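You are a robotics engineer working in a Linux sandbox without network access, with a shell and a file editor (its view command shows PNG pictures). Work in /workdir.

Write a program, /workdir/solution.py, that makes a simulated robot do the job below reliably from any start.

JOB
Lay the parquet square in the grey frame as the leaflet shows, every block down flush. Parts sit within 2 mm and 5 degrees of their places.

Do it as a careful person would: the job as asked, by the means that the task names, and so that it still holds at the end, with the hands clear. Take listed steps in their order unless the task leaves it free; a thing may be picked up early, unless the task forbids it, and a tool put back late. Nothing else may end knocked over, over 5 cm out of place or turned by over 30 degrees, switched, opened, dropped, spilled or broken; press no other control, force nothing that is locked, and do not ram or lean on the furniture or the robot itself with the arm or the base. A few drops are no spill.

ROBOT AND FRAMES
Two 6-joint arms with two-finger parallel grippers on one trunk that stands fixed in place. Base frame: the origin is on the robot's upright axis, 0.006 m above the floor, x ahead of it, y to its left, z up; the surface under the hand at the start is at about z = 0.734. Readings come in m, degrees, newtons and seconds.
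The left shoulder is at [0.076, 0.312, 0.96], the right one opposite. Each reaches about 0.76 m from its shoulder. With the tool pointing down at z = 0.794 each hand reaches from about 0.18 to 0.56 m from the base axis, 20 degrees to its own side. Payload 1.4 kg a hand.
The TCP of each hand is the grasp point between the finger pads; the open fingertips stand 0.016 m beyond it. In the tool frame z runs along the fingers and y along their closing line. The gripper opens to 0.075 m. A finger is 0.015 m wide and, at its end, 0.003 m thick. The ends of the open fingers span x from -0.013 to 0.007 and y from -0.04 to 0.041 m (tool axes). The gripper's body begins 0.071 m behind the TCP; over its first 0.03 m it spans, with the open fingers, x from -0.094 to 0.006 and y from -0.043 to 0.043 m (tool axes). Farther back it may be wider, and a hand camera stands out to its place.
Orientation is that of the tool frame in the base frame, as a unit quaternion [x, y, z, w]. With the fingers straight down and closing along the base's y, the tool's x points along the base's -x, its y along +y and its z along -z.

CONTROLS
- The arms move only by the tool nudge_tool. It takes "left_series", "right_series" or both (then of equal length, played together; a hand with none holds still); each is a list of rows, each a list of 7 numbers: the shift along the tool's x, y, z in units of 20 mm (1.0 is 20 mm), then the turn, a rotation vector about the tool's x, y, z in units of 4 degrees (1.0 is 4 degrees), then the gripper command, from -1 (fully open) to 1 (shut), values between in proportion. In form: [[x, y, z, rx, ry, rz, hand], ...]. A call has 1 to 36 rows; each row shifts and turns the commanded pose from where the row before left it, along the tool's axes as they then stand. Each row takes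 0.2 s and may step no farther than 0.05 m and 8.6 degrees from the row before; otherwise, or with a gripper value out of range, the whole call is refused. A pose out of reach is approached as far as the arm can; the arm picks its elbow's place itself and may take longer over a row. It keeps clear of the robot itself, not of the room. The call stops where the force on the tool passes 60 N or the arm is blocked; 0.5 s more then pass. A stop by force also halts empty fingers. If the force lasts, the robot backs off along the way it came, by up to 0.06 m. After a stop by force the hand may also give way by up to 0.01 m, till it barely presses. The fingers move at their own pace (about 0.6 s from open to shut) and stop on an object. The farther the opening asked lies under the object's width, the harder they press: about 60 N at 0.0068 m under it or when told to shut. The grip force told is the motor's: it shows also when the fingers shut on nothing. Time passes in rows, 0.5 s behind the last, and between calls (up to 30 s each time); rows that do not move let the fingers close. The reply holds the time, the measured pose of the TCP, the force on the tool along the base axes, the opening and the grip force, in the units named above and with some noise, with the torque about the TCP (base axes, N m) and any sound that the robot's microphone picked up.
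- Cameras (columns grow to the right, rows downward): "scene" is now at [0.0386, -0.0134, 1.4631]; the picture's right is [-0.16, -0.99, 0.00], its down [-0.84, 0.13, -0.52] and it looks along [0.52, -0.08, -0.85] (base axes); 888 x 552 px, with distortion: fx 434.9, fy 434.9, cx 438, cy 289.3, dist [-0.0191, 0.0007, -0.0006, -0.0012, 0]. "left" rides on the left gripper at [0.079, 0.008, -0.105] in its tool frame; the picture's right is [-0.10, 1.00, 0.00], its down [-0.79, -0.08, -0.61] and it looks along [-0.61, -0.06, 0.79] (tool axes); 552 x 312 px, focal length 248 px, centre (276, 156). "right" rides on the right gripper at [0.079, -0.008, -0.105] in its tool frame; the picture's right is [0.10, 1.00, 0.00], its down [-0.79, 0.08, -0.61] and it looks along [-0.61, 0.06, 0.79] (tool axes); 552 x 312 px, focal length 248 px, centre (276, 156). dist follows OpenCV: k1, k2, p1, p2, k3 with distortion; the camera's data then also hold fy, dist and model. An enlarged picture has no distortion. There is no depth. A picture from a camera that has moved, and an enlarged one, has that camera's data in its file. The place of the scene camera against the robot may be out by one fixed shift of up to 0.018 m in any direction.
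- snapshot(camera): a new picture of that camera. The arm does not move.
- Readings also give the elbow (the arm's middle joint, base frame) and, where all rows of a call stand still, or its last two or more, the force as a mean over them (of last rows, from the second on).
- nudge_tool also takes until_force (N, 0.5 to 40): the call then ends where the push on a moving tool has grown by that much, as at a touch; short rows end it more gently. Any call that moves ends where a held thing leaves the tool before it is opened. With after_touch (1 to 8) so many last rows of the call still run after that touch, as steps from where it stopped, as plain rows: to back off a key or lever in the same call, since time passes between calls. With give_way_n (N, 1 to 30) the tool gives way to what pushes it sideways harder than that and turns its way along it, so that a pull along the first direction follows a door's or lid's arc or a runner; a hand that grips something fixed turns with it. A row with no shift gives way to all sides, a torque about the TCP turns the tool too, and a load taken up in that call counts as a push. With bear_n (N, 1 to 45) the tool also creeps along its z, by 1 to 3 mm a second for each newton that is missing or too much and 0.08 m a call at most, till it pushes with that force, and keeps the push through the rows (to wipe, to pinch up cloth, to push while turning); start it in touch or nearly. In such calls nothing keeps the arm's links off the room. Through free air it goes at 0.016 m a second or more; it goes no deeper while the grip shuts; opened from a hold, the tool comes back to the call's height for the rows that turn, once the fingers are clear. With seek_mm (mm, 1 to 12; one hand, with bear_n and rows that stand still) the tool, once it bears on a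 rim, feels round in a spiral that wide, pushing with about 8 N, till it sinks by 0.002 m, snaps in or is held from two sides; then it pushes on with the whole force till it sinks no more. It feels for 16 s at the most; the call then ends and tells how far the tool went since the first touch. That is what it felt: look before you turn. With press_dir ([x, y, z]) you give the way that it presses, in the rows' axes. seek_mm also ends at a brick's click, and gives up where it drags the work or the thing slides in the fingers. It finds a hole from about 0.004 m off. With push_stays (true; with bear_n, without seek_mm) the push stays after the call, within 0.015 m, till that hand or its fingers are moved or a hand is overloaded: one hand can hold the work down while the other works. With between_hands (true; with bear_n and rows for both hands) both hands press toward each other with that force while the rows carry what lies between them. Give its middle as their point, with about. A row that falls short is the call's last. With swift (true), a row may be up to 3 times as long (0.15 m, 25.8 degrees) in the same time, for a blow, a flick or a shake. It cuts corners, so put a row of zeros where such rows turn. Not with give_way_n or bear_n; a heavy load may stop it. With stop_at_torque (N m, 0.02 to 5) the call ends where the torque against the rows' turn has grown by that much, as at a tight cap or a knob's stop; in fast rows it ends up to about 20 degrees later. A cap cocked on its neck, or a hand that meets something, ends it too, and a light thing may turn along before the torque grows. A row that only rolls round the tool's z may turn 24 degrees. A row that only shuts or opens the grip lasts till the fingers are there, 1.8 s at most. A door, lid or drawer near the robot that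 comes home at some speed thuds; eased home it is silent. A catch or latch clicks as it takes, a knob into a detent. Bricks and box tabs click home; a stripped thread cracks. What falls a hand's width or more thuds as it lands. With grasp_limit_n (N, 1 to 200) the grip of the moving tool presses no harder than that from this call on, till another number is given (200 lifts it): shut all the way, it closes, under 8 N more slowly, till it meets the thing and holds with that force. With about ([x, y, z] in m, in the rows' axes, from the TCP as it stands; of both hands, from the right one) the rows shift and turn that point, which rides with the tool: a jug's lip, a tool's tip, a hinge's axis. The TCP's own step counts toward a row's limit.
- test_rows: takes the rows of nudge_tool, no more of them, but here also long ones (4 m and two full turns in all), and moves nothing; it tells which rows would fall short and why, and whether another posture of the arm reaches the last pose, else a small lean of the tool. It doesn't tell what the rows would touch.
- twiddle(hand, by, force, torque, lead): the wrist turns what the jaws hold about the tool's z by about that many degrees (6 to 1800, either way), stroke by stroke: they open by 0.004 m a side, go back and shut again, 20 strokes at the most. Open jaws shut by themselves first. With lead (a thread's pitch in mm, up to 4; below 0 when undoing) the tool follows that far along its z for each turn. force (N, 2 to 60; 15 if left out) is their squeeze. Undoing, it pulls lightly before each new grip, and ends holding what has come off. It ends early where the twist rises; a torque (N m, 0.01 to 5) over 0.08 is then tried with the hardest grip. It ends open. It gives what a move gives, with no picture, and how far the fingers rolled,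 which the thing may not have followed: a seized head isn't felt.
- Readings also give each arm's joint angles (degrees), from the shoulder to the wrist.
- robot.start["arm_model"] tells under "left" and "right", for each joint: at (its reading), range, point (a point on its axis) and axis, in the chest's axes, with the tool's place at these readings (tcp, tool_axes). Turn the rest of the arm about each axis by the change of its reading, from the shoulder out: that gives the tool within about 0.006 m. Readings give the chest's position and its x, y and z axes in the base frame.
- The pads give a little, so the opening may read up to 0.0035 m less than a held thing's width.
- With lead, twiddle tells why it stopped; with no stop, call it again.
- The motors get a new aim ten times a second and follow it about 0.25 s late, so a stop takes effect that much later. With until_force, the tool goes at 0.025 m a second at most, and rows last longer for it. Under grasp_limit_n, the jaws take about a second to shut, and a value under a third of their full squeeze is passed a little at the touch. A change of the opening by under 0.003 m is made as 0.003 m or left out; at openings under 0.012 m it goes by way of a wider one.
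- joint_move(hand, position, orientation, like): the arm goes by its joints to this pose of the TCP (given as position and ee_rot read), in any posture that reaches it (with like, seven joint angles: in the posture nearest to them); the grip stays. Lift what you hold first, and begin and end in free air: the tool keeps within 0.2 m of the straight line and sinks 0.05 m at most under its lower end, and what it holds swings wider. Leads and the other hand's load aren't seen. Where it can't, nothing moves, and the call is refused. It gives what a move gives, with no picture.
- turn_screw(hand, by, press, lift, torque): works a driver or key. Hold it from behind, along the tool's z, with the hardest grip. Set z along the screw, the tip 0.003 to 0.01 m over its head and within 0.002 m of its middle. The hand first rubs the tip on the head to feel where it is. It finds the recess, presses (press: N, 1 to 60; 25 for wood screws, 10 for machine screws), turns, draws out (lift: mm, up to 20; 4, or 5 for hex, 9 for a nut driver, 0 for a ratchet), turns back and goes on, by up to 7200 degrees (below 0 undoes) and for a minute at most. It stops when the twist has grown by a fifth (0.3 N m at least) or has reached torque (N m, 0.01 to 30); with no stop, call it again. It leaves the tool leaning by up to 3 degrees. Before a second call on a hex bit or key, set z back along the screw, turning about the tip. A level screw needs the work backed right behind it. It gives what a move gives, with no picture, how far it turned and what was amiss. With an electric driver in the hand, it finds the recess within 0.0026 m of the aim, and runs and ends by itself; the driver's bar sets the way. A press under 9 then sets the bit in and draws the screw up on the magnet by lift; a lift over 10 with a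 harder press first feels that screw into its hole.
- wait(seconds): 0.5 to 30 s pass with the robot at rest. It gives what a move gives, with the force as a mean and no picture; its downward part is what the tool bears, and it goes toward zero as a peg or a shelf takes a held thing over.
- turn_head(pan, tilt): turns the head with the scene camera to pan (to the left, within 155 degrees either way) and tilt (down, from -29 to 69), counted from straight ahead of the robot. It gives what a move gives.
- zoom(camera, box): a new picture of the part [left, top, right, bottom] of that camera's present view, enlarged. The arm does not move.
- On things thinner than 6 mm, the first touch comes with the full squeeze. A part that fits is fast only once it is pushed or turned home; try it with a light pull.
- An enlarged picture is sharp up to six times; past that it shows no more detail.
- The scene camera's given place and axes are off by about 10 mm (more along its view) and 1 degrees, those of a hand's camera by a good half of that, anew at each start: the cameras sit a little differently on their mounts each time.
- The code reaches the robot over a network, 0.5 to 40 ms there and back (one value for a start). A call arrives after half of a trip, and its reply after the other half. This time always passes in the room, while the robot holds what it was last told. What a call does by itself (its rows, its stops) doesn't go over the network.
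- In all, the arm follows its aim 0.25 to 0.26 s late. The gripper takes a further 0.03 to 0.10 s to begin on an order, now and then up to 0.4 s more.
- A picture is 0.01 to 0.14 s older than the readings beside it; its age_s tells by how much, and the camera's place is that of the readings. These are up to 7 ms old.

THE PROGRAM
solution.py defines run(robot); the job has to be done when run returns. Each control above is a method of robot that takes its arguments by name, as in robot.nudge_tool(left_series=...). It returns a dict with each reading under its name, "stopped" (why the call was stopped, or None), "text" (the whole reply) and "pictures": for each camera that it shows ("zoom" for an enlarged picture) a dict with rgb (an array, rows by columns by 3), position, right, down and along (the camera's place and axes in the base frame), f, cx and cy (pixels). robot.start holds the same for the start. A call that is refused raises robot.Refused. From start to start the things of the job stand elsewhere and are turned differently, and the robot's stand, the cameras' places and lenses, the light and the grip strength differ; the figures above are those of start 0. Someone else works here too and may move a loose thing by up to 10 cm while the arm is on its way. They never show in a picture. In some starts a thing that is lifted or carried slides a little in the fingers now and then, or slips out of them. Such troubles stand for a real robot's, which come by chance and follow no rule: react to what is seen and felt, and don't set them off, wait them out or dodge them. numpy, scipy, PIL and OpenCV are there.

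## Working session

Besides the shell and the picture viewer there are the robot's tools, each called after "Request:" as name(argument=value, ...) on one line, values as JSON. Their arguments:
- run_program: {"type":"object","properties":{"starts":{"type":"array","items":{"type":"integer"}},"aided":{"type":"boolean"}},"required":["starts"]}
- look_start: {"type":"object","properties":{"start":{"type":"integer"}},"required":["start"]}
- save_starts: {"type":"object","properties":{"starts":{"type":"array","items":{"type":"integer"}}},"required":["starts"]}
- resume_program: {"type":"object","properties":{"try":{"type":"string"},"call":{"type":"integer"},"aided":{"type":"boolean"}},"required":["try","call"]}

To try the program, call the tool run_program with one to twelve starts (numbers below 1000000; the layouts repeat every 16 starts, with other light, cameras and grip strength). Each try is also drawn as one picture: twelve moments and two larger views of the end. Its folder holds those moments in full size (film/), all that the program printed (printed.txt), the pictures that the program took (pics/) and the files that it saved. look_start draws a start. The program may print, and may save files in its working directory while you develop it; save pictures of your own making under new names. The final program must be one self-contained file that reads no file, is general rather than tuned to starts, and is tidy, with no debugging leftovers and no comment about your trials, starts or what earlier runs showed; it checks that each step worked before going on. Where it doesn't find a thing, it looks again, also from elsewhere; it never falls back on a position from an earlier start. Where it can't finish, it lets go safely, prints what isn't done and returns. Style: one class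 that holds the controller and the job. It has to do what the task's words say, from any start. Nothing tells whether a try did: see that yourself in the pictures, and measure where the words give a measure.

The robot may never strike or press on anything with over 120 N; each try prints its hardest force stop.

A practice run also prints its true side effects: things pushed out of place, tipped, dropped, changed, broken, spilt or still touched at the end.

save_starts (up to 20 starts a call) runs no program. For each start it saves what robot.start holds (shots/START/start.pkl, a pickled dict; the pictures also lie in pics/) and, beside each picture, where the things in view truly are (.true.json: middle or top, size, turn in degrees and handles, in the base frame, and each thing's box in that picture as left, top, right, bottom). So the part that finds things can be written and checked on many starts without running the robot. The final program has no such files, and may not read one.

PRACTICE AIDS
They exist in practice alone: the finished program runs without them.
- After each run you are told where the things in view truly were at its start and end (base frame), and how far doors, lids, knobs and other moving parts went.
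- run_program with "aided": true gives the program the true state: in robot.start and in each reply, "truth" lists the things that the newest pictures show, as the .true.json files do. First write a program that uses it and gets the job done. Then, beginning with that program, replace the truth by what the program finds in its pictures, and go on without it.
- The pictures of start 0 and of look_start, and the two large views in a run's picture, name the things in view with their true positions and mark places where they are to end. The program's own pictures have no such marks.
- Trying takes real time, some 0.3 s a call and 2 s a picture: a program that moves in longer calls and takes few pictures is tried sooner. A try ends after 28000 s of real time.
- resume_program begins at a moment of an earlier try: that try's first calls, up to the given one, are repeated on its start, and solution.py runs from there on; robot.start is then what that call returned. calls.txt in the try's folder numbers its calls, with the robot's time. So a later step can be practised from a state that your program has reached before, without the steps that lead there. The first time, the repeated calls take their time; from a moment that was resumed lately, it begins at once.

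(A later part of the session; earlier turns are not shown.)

```bash
cd /workdir && cat dev/job.py
```

```text
from arm import *

# Where the blocks of one side lie in the frame, in the leaflet's order; the other sides follow by quarter turns.
PATTERN = {"oak": (0, 2.5), "walnut": (-0.25, 1.75), "maple": (0.5, 1), "cherry": (0, 0)}
COUNTS = {"oak": 4, "walnut": 4, "maple": 4, "cherry": 1}
GRIP_DEPTH = 9 * MM
WORK_AREA = box((-330, 380), (-560, 720), (0,))
PARKED = np.array([95, 5, 100, 75, 0, 0]) * DEG
DETOURS = sorted(itertools.product((0, -0.05, 0.05, -0.11, 0.11), repeat=2), key=lambda pair: abs(pair[0]) + abs(pair[1]))


class Parquet:
    """Controls the two arms and lays the parquet square."""

    def __init__(self, robot):
        self.robot = robot
        self.reading = robot.start
        self.arms = [self.new_arm(hand) for hand in SIDE]
        self.scene_fix = np.eye(4)
        self.overview = self.frame = self.leaflet = self.shoulders = self.bench = None
        self.blocks = []

    # Moving the arms.

    def new_arm(self, hand):
        joints = self.read_joints(hand)
        return Record(hand=hand, plan=joints, aim=joints, way=np.zeros(6), slack=SLACK.copy(), gap=FULL_GAP, parked=False,
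                      errors=0 * UNKNOWNS, doubt=np.eye(UNKNOWNS.size), looked_from=joints, from_map=np.eye(4),
                      from_tool=np.eye(4), camera=None, block=None, hold=None)

    def read_tool(self, hand):
        tool = pose(self.reading[hand + "_position"])
        tool[:3, :3] = Rotation.from_quat(self.reading[hand + "_ee_rot"]).as_matrix()
        return tool

    def read_joints(self, hand):
        joints = arm_joints(hand, self.read_tool(hand))
        if joints is None:
            return (np.delete(self.reading[hand + "_joint angles"], 2) - (0, 0, 0, 0, 90, 0)) * DEG
        return joints

    def read_gap(self, arm):
        return self.reading[arm.hand + "_finger_gap"]

    def joints(self, arm):
        return self.read_joints(arm.hand) + arm.errors[BACKLASH] * arm.way

    def tool(self, arm):
        return true_tool(arm.hand, arm.errors, self.joints(arm))

    def drive(self, arm, path, free=True):
        """Takes the joints along a path, aiming each ahead by its slack, which is what friction holds it back."""
        rows = []
        last = arm_frames(arm.hand, arm.aim)[-1]
        for joints in path:
            moving = np.abs(joints - arm.plan) > 0.002 * DEG
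            arm.way = np.where(moving, np.sign(joints - arm.plan), arm.way)
            arm.plan, arm.aim = joints, joints + arm.way * arm.slack
            aim = arm_frames(arm.hand, arm.aim)[-1]
            step = difference(aim, last)
            count = int(max(norm(step[:3]) / 0.045, norm(step[3:]) / (8 * DEG))) + 1
            for k in range(count):
                step = inverse(between(last, aim, k / count)) @ between(last, aim, (k + 1) / count)
                rows.append(np.r_[step[:3, 3] / 0.02, turn_of(step) / (4 * DEG), 1 - 2 * arm.gap / FULL_GAP].tolist())
            last = aim
        for first in range(0, len(rows), 36):
            self.reading = self.robot.nudge_tool(**{arm.hand + "_series": rows[first:first + 36]})
            if self.reading["stopped"]:
                arm.plan = arm.aim = self.read_joints(arm.hand)
                return False
        if free:
            miss = self.joints(arm) - arm.plan
            arm.plan, arm.aim = arm.plan + miss, arm.aim + miss
        return True

    def line(self, arm, start, tool, pace):
        """The joints along a straight way; the first step is a tiny one that takes up the slack."""
        step = difference(tool, start)
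        count = int(max(norm(step[:3]), 0.2 * norm(step[3:])) / pace) + 1
        shares = np.r_[0.1, np.arange(count) + 1] / count
        return [joints_for(arm, between(start, tool, share)) for share in shares]

    def glide(self, arm, tools, pace=4 * MM, free=True):
        """Moves the tool along straight lines through these poses."""
        starts = [true_tool(arm.hand, arm.errors, arm.plan)] + tools
        path = [joints for start, tool in zip(starts, tools) for joints in self.line(arm, start, tool, pace)]
        return all(joints is not None for joints in path) and self.drive(arm, path, free)

    def settle(self, arm, tool, within):
        """Brings the tool to a pose in free air and corrects what the readings show is left."""
        for _ in range(4):
            miss = difference(tool, self.tool(arm))
            if norm(miss * (1, 1, 0.4, 0.05, 0.05, 0.08)) < within:
                break
            if not self.glide(arm, [tool]):
                return False
        return True

    def balls(self, arm, tool):
        balls = gripper_balls(tool, max(arm.gap, self.read_gap(arm)))
        return np.r_[balls, block_balls(placed(arm.block, tool @ arm.hold))] if arm.block else balls

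    def walls(self, arm):
        """The tall things that the hand has to keep away from."""
        return [self.leaflet] + moved([SHOULDERS], inverse(arm.from_map))

    def swing(self, arm, first, last):
        """The joints on a way between two postures that starts and ends gently."""
        travel = norm(true_tool(arm.hand, arm.errors, last)[:3, 3] - true_tool(arm.hand, arm.errors, first)[:3, 3])
        count = int(max(np.abs(last - first).max() / (4.5 * DEG), travel / 0.022)) + 1
        return [first + (last - first) * np.sin(k / count * np.pi / 2) ** 2 for k in range(1, count + 1)]

    def route(self, arm, stops):
        """A path through these poses that keeps their height, and how clear of the walls it stays."""
        ends = [joints_for(arm, stop) for stop in stops]
        if any(joints is None for joints in ends):
            return None, -np.inf
        path, room = [], np.inf
        heights = [lowest(self.balls(arm, stop)) for stop in stops]
        for k in range(len(stops) - 1):
            steps = self.swing(arm, ends[k], ends[k + 1])
            for joints, height in zip(steps, np.linspace(heights[k], heights[k + 1], len(steps) + 1)[1:]):
                tool = true_tool(arm.hand, arm.errors, joints)
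                tool = shifted(tool, UP * (height - lowest(self.balls(arm, tool))))
                level = joints_for(arm, tool)
                path.append(joints if level is None else level)
                room = min(room, clearance(self.balls(arm, tool), self.walls(arm)))
        return path, room

    def raised(self, arm, tool, height):
        """The pose lifted till all of the hand is that high, or as nearly as the arm can."""
        lift = max(height - lowest(self.balls(arm, tool)), 0)
        lifted = (shifted(tool, UP * lift * share) for share in (1, 0.8, 0.6, 0.4, 0.2))
        return next((high for high in lifted if joints_for(arm, high) is not None), tool)

    def carry_height(self):
        tops = [carry(block.pose, block.shape.corners)[:, 2].max() for block in self.lying()]
        return max(tops + [self.frame.pose[2, 3] + THICK]) + 0.018

    def travel(self, arm, tool, parking=False):
        """Takes the hand over everything on the bench, round the walls and down to a pose."""
        if not parking:
            self.park(*(other for other in self.arms if other is not arm))
        start = true_tool(arm.hand, arm.errors, arm.plan)
        height = self.carry_height() + (0.08 if parking or arm.parked else 0)
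        first, last = (self.raised(arm, end, height) for end in (start, tool))
        best, best_room = None, -np.inf
        for out, back in DETOURS:
            stops = [first] + [shifted(end, (by, 0, 0)) for end, by in ((first, out), (last, back)) if by] + [last]
            path, room = self.route(arm, stops)
            if room > best_room + 2 * MM:
                best, best_room = path, room
            if room > 0.02:
                break
        if best_room < 0:
            return False
        arm.parked = parking
        path = self.line(arm, start, first, 0.012) + best + self.line(arm, last, tool, 0.012)
        return self.drive(arm, [joints for joints in path if joints is not None])

    def park(self, *arms):
        """Swings the arms out to their sides, where the scene camera sees past them."""
        for arm in arms:
            joints = PARKED * (SIDE[arm.hand], 1, 1, 1, 1, 1)
            if not arm.parked and not (self.frame and self.travel(arm, true_tool(arm.hand, arm.errors, joints), parking=True)):
                arm.parked = self.drive(arm, self.swing(arm, arm.plan, joints))

    def grip(self, arm, gap):
        arm.gap = gap
        return self.drive(arm, [arm.plan] * 2, free=False)

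    # Seeing.

    def scene_view(self, box):
        view = make_view(self.robot.zoom(camera="scene", box=[int(value) for value in box])["pictures"]["zoom"])
        view.pose = self.scene_fix @ view.pose
        for body in (self.leaflet, self.shoulders):
            if body:
                hide(view, carry(body.pose, body.shape.corners[:4]), 3)
        for arm in self.arms:
            if not arm.parked:
                self.hide_arm(view, arm)
        return view

    def hide_arm(self, view, arm):
        tool, joints = self.tool(arm), self.joints(arm)
        for part in gripper_parts(self.read_gap(arm)) + [HAND_CAMERA]:
            hide(view, carry(tool, part), 0.003 * view.f)
        links = arm_frames(arm.hand, joints + joint_errors(arm.errors, joints))
        points = [carry(inverse(arm.from_map), link[:3, 3]) for link in links[1:5]] + [carry(tool, (-0.044, 0, -0.11))]
        for first, last, radius in zip(points, points[1:], (0.07, 0.085, 0.06, 0.05)):
            hide(view, np.array([first, last]), radius * view.f / norm((first + last) / 2 - view.pose[:3, 3]))

    def scene_box(self, points):
        pixels = np.clip(project(self.overview, points), 0, self.overview.hidden.shape[::-1])
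        return np.r_[pixels.min(axis=0), pixels.max(axis=0)]

    def close_up(self, body, margin):
        """Views of a body from the scene camera: one, or none if it is out of the picture."""
        corners = carry(body.pose, body.shape.corners)
        box = self.scene_box((corners[:, None] + np.c_[rectangle(margin, margin), np.zeros(4)]).reshape(-1, 3))
        return [self.scene_view(box)] if np.all(box[2:] - box[:2] > 20) else []

    def aim_head(self, pan, tilt):
        """Turns the head and finds the frame from there."""
        self.reading = self.robot.turn_head(pan=float(pan), tilt=float(tilt))
        height, width = self.robot.start["pictures"]["scene"]["rgb"].shape[:2]
        self.overview = self.scene_view((0, 0, width, height))
        found = find_frame([self.overview])
        if found:
            views = self.close_up(found, 0.02)
            for search in (True, False):
                found = locate(views, found, [], spread_of(4, 8, 1, 1), search)
        return found if found and found.support > 0.7 else None

    def find_workplace(self):
        """Finds the frame, levels the scene camera by it, and finds the leaflet and the robot's own shoulder plate."""
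        found = self.aim_head(0, 58) or self.aim_head(25, 54) or self.aim_head(-25, 54)
        if found:
            found = self.aim_head(np.arctan(carry(found.pose, WORK_AREA.mean(axis=0))[1]) / DEG, 58)
        if not found:
            return False
        self.frame = Record(shape=FRAME, pose=flat_pose(*found.pose[:3, 3], yaw_of(found.pose)))
        self.bench = self.frame.pose[2, 3] - PLATE
        self.scene_fix = self.frame.pose @ inverse(found.pose)
        self.overview.pose = self.scene_fix @ self.overview.pose
        self.leaflet = find_leaflet(self.overview, self.frame)
        self.shoulders = locate([self.overview], SHOULDERS, [], spread_of(10, 10, 0.1, 1))
        return True

    def lying(self, *left_out):
        left_out += tuple(arm.block for arm in self.arms)
        return [block for block in self.blocks if not any(block is other for other in left_out)]

    def missing(self, kind):
        return COUNTS[kind] - sum(block.kind == kind for block in self.blocks)

    def discover(self, views, corners, lift):
        """Adds the missing blocks that the views show with their undersides this far above the bench."""
        area = np.array([corners.min(axis=0), corners.max(axis=0)])[:, :2]
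        z = self.bench + lift + THICK
        known = [self.frame] + self.lying()
        maps = outline_maps(views, area, z, THICK, 4)
        finds = []
        for kind in filter(self.missing, PATTERN):
            for guess in proposals(maps, area, z, [SHAPES[kind].outline], SYMMETRY[kind], 25):
                found = locate(views, Record(shape=SHAPES[kind], pose=guess), known, spread_of(4, 0.5, 0.1, 3))
                finds.append((likeness(views, kind, found, known), kind, found))
        for score, kind, found in sorted(finds, key=lambda find: -find[0]):
            if score > 0.5 and self.missing(kind) and all(apart(footprint(found), footprint(body)) > -3 * MM for body in [self.frame] + self.lying()):
                self.blocks.append(Record(kind=kind, shape=found.shape, pose=flat_pose(*found.pose[:3, 3], yaw_of(found.pose)), slot=None))

    def survey(self):
        self.park(*self.arms)
        corners = carry(self.frame.pose, WORK_AREA)
        left, top, right, bottom = self.scene_box(corners)
        views = [self.scene_view((x, y, x + (right - left) * 0.36, y + (bottom - top) * 0.54))
                 for x in left + (right - left) * np.array([0, 0.32, 0.64]) for y in (top, top + (bottom - top) * 0.46)]
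        self.discover(views, corners, 0)

    def find_fingers(self, arm):
        """Finds where the hand's camera sits from how it sees the fingers at three openings."""
        sights = []
        for gap in (FULL_GAP, 0.049, 0.023):
            self.grip(arm, gap)
            view = make_view(self.robot.zoom(camera=arm.hand, box=[110, 75, 442, 263])["pictures"]["zoom"])
            view.pose = sights[0][0].pose if sights else inverse(self.read_tool(arm.hand)) @ view.pose
            sights.append((view, finger_bodies(self.read_gap(arm)), []))
        found = fit(sights, np.eye(4), spread_of(5, 5, 0.6, 0.6))
        if found.support > 0.6:
            arm.camera = inverse(found.motion) @ view.pose

    def look(self, arm):
        """Takes a view with the hand's camera, and learns from the things in it how the arm's readings err."""
        view = make_view(self.robot.snapshot(camera=arm.hand)["pictures"][arm.hand])
        joints = self.read_joints(arm.hand)
        forget(arm, joints)
        tool, effects = self.tool(arm), error_effects(arm, joints)
        expected = effects @ arm.doubt @ effects.T
        view.pose = tool @ arm.camera
        for part in gripper_parts(self.read_gap(arm)):
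            hide(view, carry(tool, part), 4)
        unloaded = view.hidden.copy()
        if arm.block:
            hide(view, carry(tool @ arm.hold, arm.block.shape.corners), 5)
        spread = np.hypot(1.3 * np.sqrt(np.diag(expected)), spread_of(2, 2, 0.5, 0.5))
        found = fit([(view, [self.frame] + self.lying(), [self.leaflet])], pose(tool[:3, 3]), spread)
        view.placed = found.support > 0.6 and found.count > 15
        if view.placed:
            noise = 4 * found.covariance + np.diag(spread_of(0.15, 0.15, 0.04, 0.04) ** 2)
            gain = arm.doubt @ effects.T @ np.linalg.inv(expected + noise)
            arm.errors = arm.errors + (gain @ difference(inverse(found.motion) @ tool, tool)).reshape(UNKNOWNS.shape) * UNKNOWNS
            arm.doubt = arm.doubt - gain @ effects @ arm.doubt
            arm.from_map, arm.from_tool = map(inverse, end_errors(arm.errors))
        view.pose, view.hidden, view.maps = self.tool(arm) @ arm.camera, unloaded, {}
        return view

    def calibrate(self, arm):
        """Lets the hand look at the things on the bench from several postures."""
        middle = np.clip(self.frame.pose[1, 3], 0.3 * SIDE[arm.hand] - 0.25, 0.3 * SIDE[arm.hand] + 0.25)
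        good = 0
        for x, y, heading, pitch in ((0.33, 0, 0, 0), (0.35, 0.15, -60, -10), (0.35, -0.15, 60, 10), (0.4, 0, 0, -25)) * 2:
            tool = pose((x, middle + y, self.bench + (0.1 if good else 0.18))) @ fingertips(heading * DEG, pitch * DEG)
            if strain(arm, tool) < np.inf and self.travel(arm, tool):
                if arm.camera is None:
                    self.find_fingers(arm)
                good += arm.camera is not None and self.look(arm).placed
            if good == 3:
                break
        return good > 1

    # Planning.

    def slot_pose(self, kind, side):
        return self.frame.pose @ flat_pose(0, 0, THICK, side * np.pi / 2) @ pose((*np.multiply(PATTERN[kind], PITCH), 0))

    def laid(self, *left_out):
        return [block for block in self.lying(*left_out) if block.slot is not None]

    def pose_cost(self, arm, tool):
        """How awkward it is to come down to a pose."""
        cost = strain(arm, tool)
        if cost == np.inf or clearance(gripper_balls(tool, 0.05), self.walls(arm)) < 0.015:
            return np.inf
        return max(cost, strain(arm, shifted(tool, UP * 0.04)))

    def room(self, tool, gap, bodies):
        balls = gripper_balls(tool, gap)
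        near = [body for body in bodies if norm(body.pose[:3, 3] - tool[:3, 3]) < 0.35]
        return min(clearance(balls, near), 3 * (lowest(balls) - self.bench))

    def take_cost(self, arm, block, tool, others):
        """How awkward it is to have the fingers round a block with the tool at this pose, and the best opening for it."""
        cost = self.pose_cost(arm, tool)
        if cost == np.inf:
            return cost, None
        room, gap = max((min(play, self.room(tool, width_of(block) + 2 * play, others)), width_of(block) + 2 * play)
                        for play in (2 * MM, 4 * MM, 7 * MM))
        return (cost + 4 * MM / room - 0.57 if room > 0.8 * MM else np.inf), gap

    def pick_options(self, arm, block, grasp, rolls=(0,)):
        others = [self.frame] + [other for other in self.lying() if other.shape is not block.shape or other.pose is not block.pose]
        for k, roll in itertools.product(range(SYMMETRY[block.kind]), rolls):
            turn = 2 * np.pi * k / SYMMETRY[block.kind]
            tool = flat_pose(0, 0, 0, turn) @ pose((grasp.along, 0, -grasp.depth)) @ fingertips(grasp.heading, grasp.pitch, roll)
            cost, gap = self.take_cost(arm, block, block.pose @ tool, others)
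            if cost < np.inf:
                yield Record(arm=arm, block=block, grasp=grasp, tool=tool, gap=gap, cost=cost + abs(roll) * 8)

    def lay_options(self, kind, side):
        """The ways to put a block into a slot, easiest first; one that is out of reach is set down short of it."""
        slot, shape = self.slot_pose(kind, side), SHAPES[kind]
        others = [footprint(block) for block in self.laid()]
        shorts = [0] + list(itertools.takewhile(
            lambda short: all(apart(footprint(Record(shape=shape, pose=slot @ pose((0, -short - 0.02, 0)))), other) > -MM for other in others),
            np.arange(0.012, 0.1, 0.012)))
        options = []
        for arm, grasp in itertools.product(self.arms, grasps_of(shape, GRIP_DEPTH)):
            cost, short = min((self.pose_cost(arm, slot @ pose((0, -short, 0)) @ grasp.tool) + (short and 2 + short * 15), short) for short in shorts)
            if cost < np.inf:
                options.append(Record(arm=arm, grasp=grasp, side=side, short=short, cost=1.5 * (cost + grasp.cost)))
        return sorted(options, key=lambda option: option.cost)

    def best_plan(self, blocks, lays):
        best, least = None, np.inf
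        for lay in lays:
            if lay.cost >= least:
                break
            for block in blocks:
                for pick in self.pick_options(lay.arm, block, lay.grasp):
                    if pick.cost + lay.cost < least:
                        best, least = (pick, lay), pick.cost + lay.cost
        return best

    # Handling blocks.

    def refresh(self, block, views, spread):
        found = locate(views, block, [self.frame] + self.lying(block), spread)
        if found.support < 0.65 or found.count < 6:
            return False
        block.pose = found.pose
        return True

    def check_hold(self, arm, spread):
        """Looks how the block sits in the fingers."""
        block = arm.block
        views = [self.look(arm)]
        block.pose = self.tool(arm) @ arm.hold
        views += self.close_up(block, 0.03)
        if not self.refresh(block, views, spread):
            return False
        arm.hold = inverse(self.tool(arm)) @ block.pose
        return True

    def pick(self, plan):
        arm, block = plan.arm, plan.block
        arm.gap = FULL_GAP
        self.travel(arm, shifted(block.pose @ plan.tool, UP * 0.035))
        self.refresh(block, [self.look(arm)], spread_of(2, 0.3, 0.1, 1.5))
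        tool = block.pose @ plan.tool
        arm.gap = plan.gap
        self.glide(arm, [shifted(tool, UP * 0.015)])
        self.glide(arm, [tool])
        self.settle(arm, tool, MM)
        self.grip(arm, 0)
        arm.block, arm.hold = block, inverse(plan.grasp.tool)
        self.glide(arm, [shifted(tool, UP * 0.03)])

    def lay(self, plan):
        arm, block = plan.arm, plan.arm.block
        slot = self.slot_pose(block.kind, plan.side) @ pose((0, 0.4 * MM - plan.short, 0))
        self.travel(arm, shifted(slot, UP * (THICK + 0.012)) @ inverse(arm.hold))
        self.check_hold(arm, np.array([3 * MM, 0.5 * MM, 2 * MM, DEG, DEG, DEG]))
        for height in (THICK + 0.004, THICK + 0.002):
            self.settle(arm, shifted(slot, UP * height) @ inverse(arm.hold), 0.5 * MM)
            self.check_hold(arm, spread_of(1, 1, 0.5, 0.5))
        self.glide(arm, [shifted(slot, UP * (0.001 if block.kind == "oak" else 0.011)) @ inverse(arm.hold)], 2 * MM, False)
        self.check_hold(arm, spread_of(1, 1, 0.5, 0.5))
        self.grip(arm, width_of(block) + 0.008)
        arm.block, block.slot, block.pose = None, plan.side, slot
        self.glide(arm, [shifted(self.tool(arm), UP * 0.03)])
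        self.grip(arm, FULL_GAP)
        self.refresh(block, [self.look(arm)] + self.close_up(block, 0.03), spread_of(2, 2, 2, 1))
```

```bash
cd /workdir && cat dev/spy.py dev/dbg.py dev/data.py dev/basic.py; cat tmp/sol_a.py; cat solution.py; ls runs tmp
```

```text
"""Development wrapper: logs robot calls, method calls and fits; can replay a log."""
import pickle,time,traceback,os
import job,vis
from dbg import *
class Spy:
    def __init__(s,robot):
        s.robot=robot; s.start=robot.start; s.Refused=robot.Refused; s.log=[]; s.t=0
    def __getattr__(s,name):
        def f(**k):
            t=time.time(); r=getattr(s.robot,name)(**k); s.t+=time.time()-t
            q=dict(r); q['pictures']={c:dict(p,rgb=cv2.imencode('.png',p['rgb'],[cv2.IMWRITE_PNG_COMPRESSION,1])[1]) for c,p in r['pictures'].items()}
            s.log.append((name,k,q))
            if r.get('stopped'): say('STOPPED',r['stopped'])
            for line in r['text'].splitlines():
                if not any(line.startswith(x) for x in ('left','right','time_s','chest','head')) and name=='nudge_tool' and line.strip() and line not in SEEN: SEEN.add(line); say('TEXT',line[:200])
            return r
        return f
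SEEN=set()
class Replay:
    class Refused(Exception): pass
        D=pickle.load(open(path+'/log.pkl','rb')); s.start=D['start']; s.all=D['log']; s.n=0
    def __getattr__(s,name):
        def f(**k):
            if s.n>=len(s.all) or s.all[s.n][0]!=name: raise EOFError(f'replay ends at {s.n}')
            r=dict(s.all[s.n][2]); s.n+=1; r['pictures']={c:dict(p,rgb=cv2.imdecode(p['rgb'],1)) for c,p in r['pictures'].items()}; return r
        return f
S=Record(depth=0,out=None,spy=None,job=None,fits=[],keep=False)
def say(*a):
    print(f'{len(S.spy.log):4d} '+'  '*S.depth+' '.join(fmt(x) for x in a),file=S.out,flush=True)
def rel(T):
    F=S.job.frame; T=inverse(F.pose)@T if F else T
    return '<%.1f %.1f %.1f y%.1f t%.1f>'%(*T[:3,3]/MM,yaw_of(T)/DEG,np.arccos(min(abs(T[2,2]),1))/DEG)
def fmt(x):
    if isinstance(x,np.ndarray): return rel(x) if x.shape==(4,4) else str(np.round(x,2)) if x.size<13 else f'arr{x.shape}'
    if isinstance(x,(float,np.floating)): return '%.4g'%x
    if isinstance(x,Record):
        d=vars(x)
        if 'hand' in d: return d['hand']
        if 'hidden' in d: return 'view'
        if 'kind' in d: return d['kind']+rel(d['pose'])
        if 'support' in d: return 'fit(%.2f)'%d['support']+(rel(d['pose']) if 'pose' in d else '')
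        return '{'+' '.join(f'{k}={fmt(v)}' for k,v in d.items() if k not in('shape','tool','hold'))+'}'
    if isinstance(x,(list,tuple)): return '['+' '.join(fmt(y) for y in x[:4])+(' ..]' if len(x)>4 else ']')
    return str(x)
def traced(cls,names,quiet=()):
    for n in names:
        if not hasattr(cls,n): continue
        def w(self,*a,_f=getattr(cls,n),_n=n,**k):
            say(_n,*a,*[f'{p}={fmt(q)}' for p,q in k.items()]); S.depth+=1
            try: r=_f(self,*a,**k)
            except Exception as e: say('!!',repr(e)); raise
            finally: S.depth-=1
            if r is False or isinstance(r,np.bool_) and not r or _n in quiet: say('->',_n,r)
            return r
        setattr(cls,n,w)
def slot_error(j,b):
    E=[inverse(j.slot_pose(b.kind,k))@b.pose@flat_pose(0,0,0,2*np.pi*i/job.SYMMETRY[b.kind]) for k in range(4) for i in range(job.SYMMETRY[b.kind])]
    e=min((six(e) for e in E),key=norm)
    return 'slot'+str(e.round(1)) if norm(e[:2])<100 else ''
def hook():
    P=job.Parquet
    fit0=vis.fit
    def fit(*a,**k):
        r=fit0(*a,**k); S.last=r
        if S.keep: S.fits.append((len(S.spy.log),[(Record(**vars(v)),moved(b,r.motion),moved(o,np.eye(4))) for v,b,o in a[0]],r))
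        return r
    import find,arm
    for m in (vis,find,arm,job): m.fit=fit
    look0=P.look
    def look(self,arm,*a,**k):
        T=self.tool(arm); v=look0(self,arm,*a,**k); say('look',arm.hand,'sup %.2f n%d'%(S.last.support,S.last.count),job.difference(self.tool(arm),T)/sp(1,1,1,1,1,1)); return v
    P.look=look
    ff=P.find_fingers
    def find_fingers(self,arm): r=ff(self,arm); say('fingers %.2f'%S.last.support,six(S.last.motion)); return r
    P.find_fingers=find_fingers
    rf=P.refresh
    def refresh(self,block,*a,**k):
        P0=block.pose; r=rf(self,block,*a,**k); say('refresh',block.kind,r,'%.2f n%d'%(S.last.support,S.last.count),'moved',six(inverse(P0)@block.pose).round(1),slot_error(self,block)); return r
    P.refresh=refresh
    d0=P.drive
    def drive(self,arm,path,*a,**k):
        q0=self.joints(arm); a0=arm.aim; w0=arm.way; r=d0(self,arm,path,*a,**k)
        d=job.difference(self.tool(arm),job.true_tool(arm.hand,arm.errors,path[-1]))/sp(1,1,1,1,1,1)
        S.moves.append(dict(n=len(S.spy.log),hand=arm.hand,q0=q0,a0=a0,w0=w0,path=path,q1=self.joints(arm),w1=arm.way,slack=arm.slack.copy(),free=k.get('free',a[0] if a else True),held=bool(arm.block)))
        say('drive %d'%len(path),'miss',d.round(1),'F',np.array(self.reading[arm.hand+'_ft_force']).round(),'gap %.1f'%(self.read_gap(arm)/MM)); return r
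    P.drive=drive
    traced(P,'find_workplace survey calibrate park travel pick lay set_down release push press drag relay search recover inspect advance seat insert centre take_out tip_over'.split()+['best_plan','best_relay'],('best_plan','best_relay'))
def run(robot,body,out='trace.txt'):
    S.spy=Spy(robot); S.out=open(out,'w'); S.moves=[]; hook(); t=time.time()
    try:
        S.job=job.Parquet(S.spy); body(S.job)
    except EOFError as e: print(e)
    except Exception: print(traceback.format_exc()[-900:])
    finally:
        say('real %.0f s, robot %.0f s'%(time.time()-t,S.spy.t))
        for a in S.job.arms: say(a.hand,'slack',a.slack/DEG,'offsets',a.errors[0]/DEG,'backlash',a.errors[4]/DEG,'base',a.errors[5]/sp(1,1,1,1,1,1))
        if not isinstance(robot,Replay): pickle.dump(dict(start=robot.start,log=S.spy.log,moves=S.moves),open('log.pkl','wb'))
from vis import *
import pickle
np.set_printoptions(precision=2,suppress=True,linewidth=170)
def draw(view,bodies,others=[],scale=1):
    im=cv2.resize(np.clip(view.image,0,255).astype(np.uint8),None,fx=scale,fy=scale,interpolation=cv2.INTER_CUBIC if scale>1 else cv2.INTER_AREA)[...,::-1].copy()
    hid=cv2.resize(view.hidden,im.shape[1::-1],interpolation=0)>0
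    im[hid]=(im[hid]*.8+np.array([60,0,0])).astype(np.uint8)
    if bodies:
        b=edge_bits(view,bodies,others,np.eye(4))
        for p,s in zip(b.pixel,b.stretch):
            a,c=[tuple(np.rint((((p+k*s*.6)+.5)*scale-.5)*16).astype(int)) for k in (-1,1)]
            cv2.line(im,a,c,(0,255,0),1,cv2.LINE_AA,4)
    return im
def sheet(ims,cols,path='/workdir/tmp/z.png'):
    h=max(i.shape[0] for i in ims); w=max(i.shape[1] for i in ims)
    o=np.zeros((h*((len(ims)+cols-1)//cols),w*cols,3),np.uint8)
    for k,i in enumerate(ims): o[k//cols*h:k//cols*h+i.shape[0],k%cols*w:k%cols*w+i.shape[1]]=i
    cv2.imwrite(path,o)
def reading(r,h):
    T=pose(r[h+'_position']); T[:3,:3]=Rotation.from_quat(r[h+'_ee_rot']).as_matrix(); return T
def six(T): return np.r_[T[:3,3]/MM,turn_of(T)/DEG]
def sp(*a): return np.array(a)*[MM,MM,MM,DEG,DEG,DEG]
import pickle
def load(s):
    D=pickle.load(open(f'/workdir/runs/{"005" if s<8 else "007"}_start{s}/log.pkl','rb'))
    D['tiles']=[e['pics']['zoom'] for e in D['log'] if e['name']=='zoom' and e['k']['camera']=='scene']
    D['snap']=[e['pics']['scene'] for e in D['log'] if e['name']=='snapshot'][0]
    return D
import cv2,numpy as np
def wide(D):
    p=dict(D['snap']); K=np.array([[p['f'],0,p['cx']-.5],[0,p.get('fy',p['f']),p['cy']-.5],[0,0,1]]); p['rgb']=cv2.undistort(p['rgb'],K,np.array(p['dist'])); return p
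import pickle
from geo import *
class Basic:
    def __init__(s,robot):
        s.robot=robot; s.r=robot.start; s.log=[]; s.grip={'left':-1,'right':-1}
        s.cmd={h:s.read(h) for h in SIDE}
    def read(s,h):
        T=pose(s.r[h+'_position']); T[:3,:3]=Rotation.from_quat(s.r[h+'_ee_rot']).as_matrix(); return T
    def call(s,name,tag=None,**k):
        r=getattr(s.robot,name)(**k)
        if 'right_position' in r: s.r=r
        s.log.append(dict(name=name,k=k,tag=tag,r={a:b for a,b in s.r.items() if a not in('pictures','truth','text')},pics=r['pictures'],cmd={h:s.cmd[h].copy() for h in SIDE}))
        return r
    def rows(s,h,poses):
        out=[]
        for P in poses:
            d=inverse(s.cmd[h])@P; n=int(max(1,np.ceil(norm(d[:3,3])/0.04),np.ceil(norm(turn_of(d))/(8*DEG))))
            A=s.cmd[h]
            for i in range(n):
                Q=between(A,P,(i+1)/n); d=inverse(s.cmd[h])@Q; s.cmd[h]=Q
                out.append([*map(float,d[:3,3]/0.02),*map(float,turn_of(d)/(4*DEG)),s.grip[h]])
        return out
    def go(s,h,poses,tag=None,**k):
        rows=s.rows(h,poses)
        for i in range(0,len(rows),36): r=s.call('nudge_tool',tag,**{h+'_series':rows[i:i+36]},**k)
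        if r['stopped']: print('stopped',r['stopped'])
        return r
    def jgo(s,h,q,tag=None):
        q0=arm_joints(h,s.cmd[h]); n=int(np.ceil(np.abs(q-q0).max()/(6*DEG)))+1
        return s.go(h,[arm_frames(h,q0+(q-q0)*(i+1)/n)[-1] for i in range(n)],tag)
    def park(s,h):
        s.jgo(h,np.array([95*SIDE[h],5,100,75,0,0])*DEG)
    def save(s): pickle.dump(dict(log=s.log,truth=s.robot.start.get('truth')),open('log.pkl','wb'))
def pixel(pic,P):
    d=np.asarray(P)-pic['position']; z=d@pic['along']
    return np.array([pic['cx']+pic['f']*(d@pic['right'])/z,pic['cy']+pic['f']*(d@pic['down'])/z])
import sys; sys.path.insert(0,'/workdir/dev')
import spy
from job import *
def body(j):
    j.park(*j.arms); j.find_workplace(); j.survey(); spy.say(len(j.blocks))
    for a in j.arms: j.calibrate(a)
    try:
        for kind in PATTERN:
            sides=set(range(COUNTS[kind]))
            while sides:
                lays=max((j.lay_options(kind,s) for s in sides),key=lambda o:o[0].cost); sides.remove(lays[0].side)
                plan=j.best_plan([b for b in j.blocks if b.kind==kind and b.slot is None],[l for l in lays if not l.short])
                if not plan: print('no plan',kind); continue
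                j.pick(plan[0]); j.lay(plan[1])
    finally:
        j.park(*j.arms); j.close_up(j.frame,.01)
def run(robot): spy.run(robot,body)
import sys; sys.path.insert(0,'/workdir/dev')
from basic import *
def run(robot):
    b=Basic(robot); h='right'
    T=pose((0.42,-0.15,0.86),(0,np.pi,0))
    q=arm_joints(h,T); b.jgo(h,q)
    def P(Ps,tag):
        rows=[]
        for X in Ps:
            d=inverse(b.cmd[h])@X; b.cmd[h]=X; rows.append([*map(float,d[:3,3]/0.02),*map(float,turn_of(d)/(4*DEG)),-1])
        b.call('nudge_tool',tag,right_series=rows)
    def J(qs,tag): P([arm_frames(h,x)[-1] for x in qs],tag)
    A=(1,-.87,.75,-.62,.5,-.37,.25,-.12,0)
    for k in range(12): J([q+a*np.array([.6,1.5,-1,1,1,1])*1.3*DEG for a in A],'jdith')
    for k in range(6): b.call('wait','wait',seconds=2)
    for k in range(10): b.call('nudge_tool','zero',right_series=[[0,0,0,0,0,0,-1]])
    for k in range(10): P([shifted(T,(0,0,.0002*(k%2==0)))],'tiny')
    for k in range(12): P([shifted(T,np.array([.008,.008,.008])*a) for a in A],'tdith')
    for k in range(12): P([shifted(T,x) for x in [(0,.006,.01),(.006,.006,.02),(.003,.003,.02),(0,0,.015),(0,0,.01),(0,0,.005),(0,0,0)]],'appr')
    for k in range(8): P([shifted(T,np.array(x)*[4,4,6]) for x in [(0,.006,.005),(0,.006,.01),(0,.006,.015),(.006,.006,.02),(.003,.003,.02),(0,0,.015),(0,0,.01),(0,0,.005),(0,0,.002),(0,0,.001),(0,0,0)]],'big')
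    b.save()
runs:
002_start1
003_start2
004_start3
005_start0
005_start1
005_start2
005_start3
005_start4
005_start5
005_start6
005_start7
006_start2
006_start3
007_start10
007_start11
007_start12
007_start13
007_start14
007_start15
007_start8
007_start9
008_start3
009_start1
009_start12
010_start14
011_start3
012_start3

tmp:
a.py
align.pkl
all.txt
b.py
ba.py
c.py
cands.pkl
cands2.pkl
d.py
e.py
f.py
f2.py
finger0.pkl
finger1.pkl
frames.pkl
g.py
h.py
h2.py
i.py
j.py
j2.py
j3.py
j4.py
j5.py
k.py
k2.py
k3.py
l.py
l2.py
m.py
m0.png
m1.png
m2.png
m3.png
poses.pkl
sol_a.py
top.py
z.png
zero.py
```

View /workdir/start0/pics/000_scene.png

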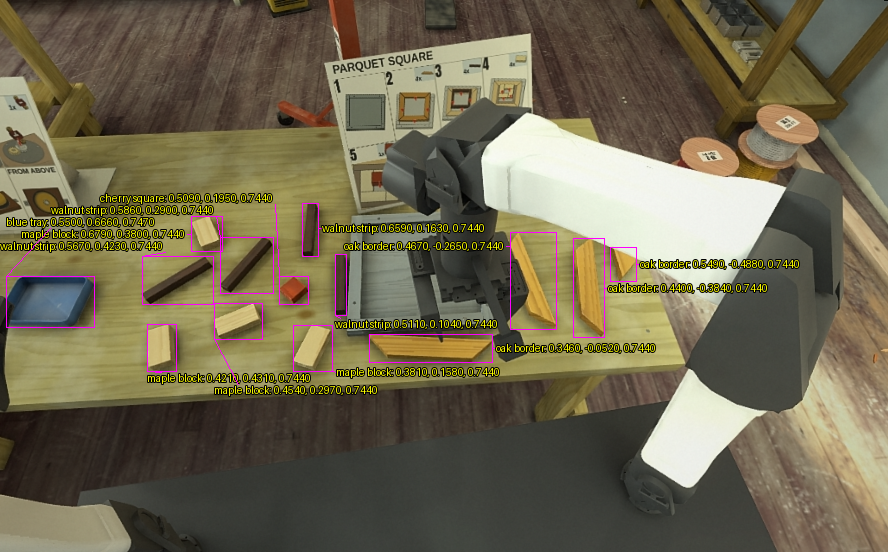

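```bash
cd /workdir && ls runs/010_start14 runs/010_start14/film | head -40; cut -c1-170 runs/010_start14/trace.txt | sed -n 1,150p
```

```text
runs/010_start14:
calls.txt
film
film.png
log.pkl
pics
printed.txt
solution.py
trace.txt

runs/010_start14/film:
00_0s.png
01_29s.png
02_64s.png
03_89s.png
04_113s.png
05_148s.png
06_175s.png
07_221s.png
08_274s.png
09_341s.png
10_424s.png
11_525s.png
   0 park left right
   1   drive 28 miss [-3.3 -0.8  0.9  0.1  1.  -0.2] F [-1.  0.  0.] gap 75.0
   2   drive 28 miss [-2.1  3.2  0.6  0.3  0.7  0.1] F [ 0. -0.  0.] gap 75.0
   2 find_workplace
   8 survey
   8   park left right
  14 13
  14 calibrate left
  14   travel left <-72.3 86.4 184.2 y169.4 t0.0>
  14     park right
  15     drive 34 miss [ 3.5 -0.6  1.  -0.8  0.1  0.3] F [ 0. -0.  0.] gap 75.0
  16   drive 2 miss [-0.1  0.   0.  -0.  -0.   0. ] F [0. 0. 0.] gap 75.0
  18   drive 2 miss [-1.   0.6 -1.2  0.2  0.2 -0. ] F [1. 0. 0.] gap 49.0
  20   drive 2 miss [-1.1  0.6 -1.2  0.2  0.3 -0.1] F [-0.  0. -0.] gap 22.9
  21   fingers 0.99 [ 0.6  -0.31  5.52  0.61  0.01 -0.  ]
  22   look left sup 0.98 n197 [-10.83  11.36  -1.47   2.57  -1.17  -1.99]
  22   travel left <-25.2 226.4 104.7 y109.4 t10.0>
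  22     park right
  23     drive 20 miss [ 3.3  5.6  5.5  1.1 -0.9 -0.2] F [-1.  0.  1.] gap 22.9
  24   look left sup 0.96 n122 [ 2.01 -3.71  0.43 -0.24  0.27 -0.44]
  24   travel left <-72.3 86.4 104.2 y169.4 t0.0>
  24     park right
  25     drive 20 miss [ 1.4 -3.2  1.5 -0.6 -0.2  0.2] F [-1.  2.  1.] gap 22.9
  26   look left sup 0.97 n187 [-0.01  2.31 -0.51  0.29  0.22 -0.04]
  26 calibrate right
  26   travel right <-90.6 -11.9 184.2 y169.4 t0.0>
  26     park left
  26       travel left <-271.8 630.6 215.6 y-98.0 t2.2> parking=True
  27         drive 36 miss [-1.4  1.1  2.3  0.2 -0.1 -0.4] F [ 1.  0. -1.] gap 22.9
  28     drive 34 miss [-0.5  0.3 -0.1  0.3 -0.1  0.1] F [0. 0. 1.] gap 75.0
  29   drive 2 miss [0. 0. 0. 0. 0. 0.] F [-0.  0.  0.] gap 75.0
  31   drive 2 miss [ 0.2 -0.2 -0.3  0.   0.  -0.1] F [-0.  0.  0.] gap 49.0
  33   drive 2 miss [-0.1 -0.2 -0.4 -0.1  0.1 -0.1] F [ 1. -1.  0.] gap 22.9
  34   fingers 0.99 [-3.93  3.52  0.75 -0.27 -0.62 -0.19]
  35   look right sup 0.96 n246 [-15.96   9.92   0.89   1.72  -0.72  -2.11]
  35   travel right <-43.5 128.1 104.7 y109.4 t10.0>
  35     park left
  36     drive 19 miss [ 3.3 -4.  -1.5 -0.7 -0.6 -0.2] F [-1. -1.  1.] gap 22.9
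  37   look right sup 0.99 n172 [ 1.72 -4.68 -2.48  0.03  0.16 -0.05]
  37   travel right <-100.8 -163.8 105.2 y-130.6 t10.0>
  37     park left
  39     drive 37 miss [ 2.1 -2.6  0.4 -0.1 -0.1 -0.1] F [ 1.  1. -0.] gap 22.9
  40   look right sup 0.99 n191 [-0.08  2.87  0.27  0.28  0.3   0.24]
  40 best_plan [oak<88.6 -408.7 7.2 y175.4 t0.0> oak<-52.2 -341.7 7.1 y-177.5 t0.0> oak<-78.2 -261.9 7.0 y172.6 t0.0> oak<19.3 -178.8 7.0 y177.1 t0.0>] [{arm=left grasp={
  40 -> best_plan None
  40 best_plan [oak<88.6 -408.7 7.2 y175.4 t0.0> oak<-52.2 -341.7 7.1 y-177.5 t0.0> oak<-78.2 -261.9 7.0 y172.6 t0.0> oak<19.3 -178.8 7.0 y177.1 t0.0>] [{arm=right grasp=
  40 -> best_plan [{arm=right block=oak<-52.2 -341.7 7.1 y-177.5 t0.0> grasp={along=-6.939e-18 heading=3.142 pitch=0 depth=0.009 cost=3.009e-32} gap=0.0517 cost=0.001429}
  40 pick {arm=right block=oak<-52.2 -341.7 7.1 y-177.5 t0.0> grasp={along=-6.939e-18 heading=3.142 pitch=0 depth=0.009 cost=3.009e-32} gap=0.0517 cost=0.001429}
  40   travel right <-50.7 -341.6 49.1 y-177.5 t0.0>
  40     park left
  41     drive 13 miss [-2.6 -0.6 -2.1  0.   0.2 -0.4] F [-1. -0.  1.] gap 75.0
  42   look right sup 1.00 n115 [-1.76 -1.22  0.42  0.46 -0.24 -0.  ]
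  42   refresh oak True 1.00 n36 moved [-0.2 -0.   0.1 -0.   0.  -0. ] 
  43   drive 6 miss [ 1.8  2.7  1.1 -0.1  0.1  0.3] F [-1. -0.  0.] gap 52.0
  44   drive 6 miss [-1.2 -1.3  0.1  0.3  0.   0.3] F [-1.  1.  1.] gap 52.0
  45   drive 2 miss [-1.5  1.5  0.5 -0.1  0.6  0. ] F [-2. -0. -0.] gap 52.0
  46   drive 2 miss [ 0.7 -2.1 -1.5  0.1 -0.5 -0.2] F [ 2. -1. -1.] gap 52.0
  47   drive 2 miss [ 1.7  1.6  1.3 -0.2 -0.1  0. ] F [-2. -0.  0.] gap 52.0
  48   drive 2 miss [-0.9 -0.7 -1.   0.2 -0.1 -0.1] F [ 2. -0. -0.] gap 52.0
  49   drive 2 miss [-0.3 -0.5  0.1  0.1  0.   0.4] F [-0. -0.  0.] gap 37.0
  50   STOPPED stopped in row 9 (right hand): the held thing left the tool; the commanded pose is now the measured one
  50   TEXT stopped in row 9 (right hand): the held thing left the tool; the commanded pose is now the measured one
  50   drive 9 miss [ 1.6  1.1  0.6  0.  -0.2  0.3] F [ 0. -0. -0.] gap 0.0
  50 lay {arm=right grasp={along=-6.939e-18 heading=3.142 pitch=0 depth=0.009 cost=3.009e-32} side=2 short=0 cost=0.0001874}
  50   travel right <1.5 -95.4 57.0 y180.0 t0.0>
  50     park left
  51     drive 17 miss [-0.3  1.3 -1.2  0.2  0.2  0. ] F [ 0. -0.  1.] gap 0.0
  52   look right sup 0.64 n76 [ 0.04 -0.54  0.09 -0.06 -0.07 -0.14]
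  53   refresh oak False 0.19 n15 moved [0. 0. 0. 0. 0. 0.] slot[ 0.1 -0.4 29.9 -0.2 -0.1 -0.1]
  54   drive 3 miss [ 1.  -2.9 -1.4 -0.2  0.  -0.2] F [1. 0. 0.] gap 0.0
  55   drive 2 miss [-4.1  1.2 -1.4 -0.4  0.7  0.1] F [1. 0. 0.] gap 0.0
  56   drive 3 miss [ 5.2 -0.6  2.4  0.6 -1.1  0.1] F [-2. -0. -1.] gap 0.0
  57   drive 3 miss [-4.4  0.1 -0.2 -0.4  0.6 -0. ] F [-1.  0.  1.] gap 0.0
  58   look right sup 0.62 n70 [ 0.53 -0.24 -0.24 -0.07 -0.1   0.  ]
  59   refresh oak False 0.20 n16 moved [0. 0. 0. 0. 0. 0.] slot[ 3.9 -0.2 22.6  0.3 -0.6 -0. ]
  60   drive 3 miss [ 5.5  1.6  0.4  0.5 -1.   0.1] F [1. 1. 1.] gap 0.0
  61   drive 3 miss [-5.2 -0.8 -0.7 -0.7  1.  -0.4] F [ 3.  2. -0.] gap 0.0
  62   drive 3 miss [ 4.   1.   3.2  0.7 -0.7  0.2] F [-1. -2.  0.] gap 0.0
  63   drive 3 miss [-5.5 -1.4 -3.3 -0.7  1.1  0.2] F [-0.  1.  1.] gap 0.0
  64   look right sup 0.61 n65 [ 0.02  0.19 -0.05  0.06  0.01 -0.06]
  65   refresh oak False 0.16 n13 moved [0. 0. 0. 0. 0. 0.] slot[ 5.8  0.6 17.7  0.4 -1.2  0.2]
  66   drive 10 miss [ 2.7 -0.  -0.9  0.3 -0.3 -0.3] F [-0.  0.  0.] gap 0.0
  67   look right sup 0.54 n50 [-0.01 -0.01  0.   -0.01 -0.    0.02]
  68   refresh oak False 0.28 n19 moved [0. 0. 0. 0. 0. 0.] slot[-2.7  0.9  0.1 -0.3  0.3 -0.3]
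  69   drive 2 miss [ 2.9 -0.1 -1.3  0.6 -0.3 -0.3] F [2. 0. 4.] gap 45.9
  70   drive 9 miss [ 3.2 -0.3  1.2  0.3 -0.3 -0.2] F [-3. -2.  0.] gap 45.9
  71   drive 2 miss [ 0.8  0.5  0.7  0.1 -0.1  0. ] F [ 0.  0. -1.] gap 74.8
  72   look right sup 0.67 n83 [-0.14 -0.32 -0.77  0.08  0.09  0.15]
  73   refresh oak False 0.43 n30 moved [0. 0. 0. 0. 0. 0.] slot[0.  0.4 0.  0.  0.  0. ]
  73 best_plan [oak<88.6 -408.7 7.2 y175.4 t0.0> oak<-78.2 -261.9 7.0 y172.6 t0.0> oak<19.3 -178.8 7.0 y177.1 t0.0>] [{arm=left grasp={along=-6.939e-18 heading=0 pitch=0 
  73 -> best_plan None
  73 best_plan [oak<88.6 -408.7 7.2 y175.4 t0.0> oak<-78.2 -261.9 7.0 y172.6 t0.0> oak<19.3 -178.8 7.0 y177.1 t0.0>] [{arm=right grasp={along=-6.939e-18 heading=0 pitch=0
  73 -> best_plan [{arm=right block=oak<-78.2 -261.9 7.0 y172.6 t0.0> grasp={along=-0.018 heading=3.142 pitch=-0.2094 depth=0.009 cost=0.3625} gap=0.0517 cost=0.001429} {
  73 pick {arm=right block=oak<-78.2 -261.9 7.0 y172.6 t0.0> grasp={along=-0.018 heading=3.142 pitch=-0.2094 depth=0.009 cost=0.3625} gap=0.0517 cost=0.001429}
  73   travel right <-55.6 -264.8 49.5 y172.6 t12.0>
  73     park left
  74     drive 13 miss [-0.1 -0.1 -1.   0.1 -0.3 -0. ] F [0. 0. 0.] gap 74.8
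  75   look right sup 0.67 n76 [ 1.39  0.91  0.3   0.06 -0.32 -0.05]
  75   refresh oak True 1.00 n34 moved [-0.   0.1  0.2 -0.   0.   0.1] 
  76   drive 6 miss [-1.1 -0.6  0.   0.1  0.   0.1] F [0. 0. 0.] gap 51.9
  77   drive 5 miss [ 0.5  2.6  0.5  0.   0.1 -0. ] F [ 0. -0.  1.] gap 51.9
  78   drive 2 miss [ 1.3 -1.5  0.2  0.  -0.1  0.1] F [ 3.  0. -1.] gap 51.9
  79   drive 2 miss [-0.3  1.3 -1.2  0.2 -0.1 -0.5] F [ 3.  1. -2.] gap 51.9
  80   drive 2 miss [ 0.2 -1.   1.7 -0.1  0.1  0.6] F [-2.  1. -0.] gap 51.9
  81   drive 2 miss [-0.8  2.4 -2.6  0.1 -0.1 -0.4] F [ 2. -1.  0.] gap 51.9
  82   drive 2 miss [-0.3  0.  -0.2  0.   0.   0.1] F [-1.  0.  0.] gap 37.0
  83   drive 10 miss [ 2.4 -3.  -2.7  0.  -0.2  0.1] F [ 0. -0. -2.] gap 37.0
  83 lay {arm=right grasp={along=-0.018 heading=3.142 pitch=-0.2094 depth=0.009 cost=0.3625} side=1 short=0 cost=0.5631}
  83   travel right <-95.4 -22.8 57.5 y90.0 t12.0>
  83     park left
  84     drive 30 miss [-6.8 -1.7 -1.6 -1.2  1.1 -0.1] F [ 0.  1. -1.] gap 37.0
  85   look right sup 0.59 n39 [-0.1  -0.63 -0.32 -0.14  0.01  0.02]
  86   refresh oak True 0.95 n82 moved [-1.2  0.4  1.  -0.4  0.3  0.4] slot[-2.3  8.1 29.6  1.   1.4  0.3]
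  87   drive 4 miss [ 3.4 -0.3  0.7  0.1 -0.6  0.1] F [-1.  0. -1.] gap 37.0
  88   drive 2 miss [-2.1 -0.2  0.3 -0.2  0.4 -0.1] F [ 0.  0. -2.] gap 37.0
  89   drive 2 miss [ 3.2  0.6  0.3 -0.1 -0.7  0. ] F [0. 0. 0.] gap 37.0
  90   drive 2 miss [-1.9 -0.9 -0.1 -0.1  0.6 -0.6] F [ 2.  0. -3.] gap 37.0
  91   look right sup 0.60 n36 [-0. -0. -0. -0.  0.  0.]
  92   refresh oak True 0.92 n90 moved [ 0.6  0.2 -2.2  0.2  0.1  0. ] slot[ 0.   2.5 20.7  0.8  0.1 -0.5]
  93   drive 2 miss [ 0.7 -1.3  0.4 -0.  -0.6  0.6] F [ 2.  0. -2.] gap 37.0
  94   drive 2 miss [-0.8  2.8 -0.   0.4  0.3  0.1] F [-1. -0. -0.] gap 37.0
  95   drive 2 miss [ 1.6 -1.5 -0.4 -0.  -0.3  0.2] F [ 1.  1. -2.] gap 37.0
  96   drive 2 miss [-3.2  1.2  0.5 -0.   0.7 -0.4] F [-1.  0. -1.] gap 37.0
  97   look right sup 0.61 n38 [-1.55 -0.95 -0.47 -0.12  0.12  0.04]
  98   refresh oak True 1.00 n82 moved [ 0.1 -0.5  4.4 -0.1 -0.3  0.1] slot[ 1.2  4.4 25.4  0.7 -0.3 -0.4]
  99   drive 14 miss [ 1.1 -1.2  1.9  0.1 -0.2  0.3] F [ 0. -1.  5.] gap 37.0
 100   look right sup 0.60 n36 [ 0.04  0.03  0.03  0.01 -0.01 -0.  ]
 101   refresh oak True 1.00 n55 moved [ 0.8  0.1 -0.6 -0.5  0.3 -0.2] slot[-0.6 -0.3  2.4 -0.7  0.2  0.1]
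 102   drive 2 miss [ 0.5 -0.4  2.1  0.1 -0.2  0.3] F [-1. -1. -1.] gap 46.0
 103   drive 10 miss [ 3.3  2.3  4.9  1.1 -0.9  0.2] F [ 1.  0. -1.] gap 46.0
 104   drive 2 miss [-0.5  0.2  0.8  0.1  0.   0.3] F [-1.  0. -0.] gap 75.0
 105   look right sup 0.87 n84 [-0.44  0.83 -0.13  0.05 -0.04  0.01]
 106   refresh oak True 1.00 n100 moved [-0.2 -0.1  0.4 -0.1 -0.1 -0. ] slot[-0.2  0.3  0.4 -0.1 -0.1 -0. ]
 106 best_plan [walnut<45.3 265.0 7.2 y1.9 t0.0> walnut<-134.0 322.6 7.1 y164.3 t0.0> walnut<59.8 194.8 7.2 y152.1 t0.0> walnut<40.8 389.7 7.1 y135.7 t0.0>] [{arm=left gr
 106 -> best_plan [{arm=left block=walnut<45.3 265.0 7.2 y1.9 t0.0> grasp={along=0 heading=0 pitch=0.4014 depth=0.009 cost=0.5878} gap=0.0327 cost=0.001429} {arm=left gra
 106 pick {arm=left block=walnut<45.3 265.0 7.2 y1.9 t0.0> grasp={along=0 heading=0 pitch=0.4014 depth=0.009 cost=0.5878} gap=0.0327 cost=0.001429}
 106   travel left <40.5 264.8 50.6 y-178.1 t23.0>
 106     park right
 106       travel right <-496.6 -439.3 215.7 y72.9 t2.6> parking=True
 108         drive 38 miss [-0.3  0.1  1.9 -0.2  0.2  0.2] F [ 0.  0. -0.] gap 75.0
 109     drive 35 miss [ 5.4  0.   2.1 -0.7 -0.1  0.7] F [-1.  1.  1.] gap 75.0
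 110   look left sup 0.94 n107 [ 1.01  0.86  1.76 -0.61  0.17 -0.25]
 110   refresh walnut True 0.96 n23 moved [-0.4 -0.5 -0.1  0.   0.   0.3] 
 111   drive 8 miss [ 0.7 -0.9 -0.1 -0.2 -0.1 -0.4] F [ 1. -1.  1.] gap 33.1
 112   drive 5 miss [-1.8  0.1 -0.7 -0.  -0.2 -0. ] F [0. 1. 1.] gap 33.1
 113   drive 2 miss [ 1.1  0.7  0.5  0.1 -0.  -0.3] F [-1. -1. -0.] gap 33.1
 114   drive 2 miss [ 1.6 -0.1  1.5 -0.  -0.4  0.7] F [ 2. -0.  1.] gap 33.1
 115   drive 2 miss [-2.5  0.4 -1.4  0.1  0.6 -0.5] F [ 1. -2.  0.] gap 33.1
 116   drive 2 miss [ 1.7  1.1  0.7 -0.1 -0.3  0.6] F [-0.  0. -0.] gap 33.1
 117   drive 2 miss [ 3.7 -0.5  1.9 -0.1 -0.5 -0. ] F [-1. -0. -0.] gap 17.4
```

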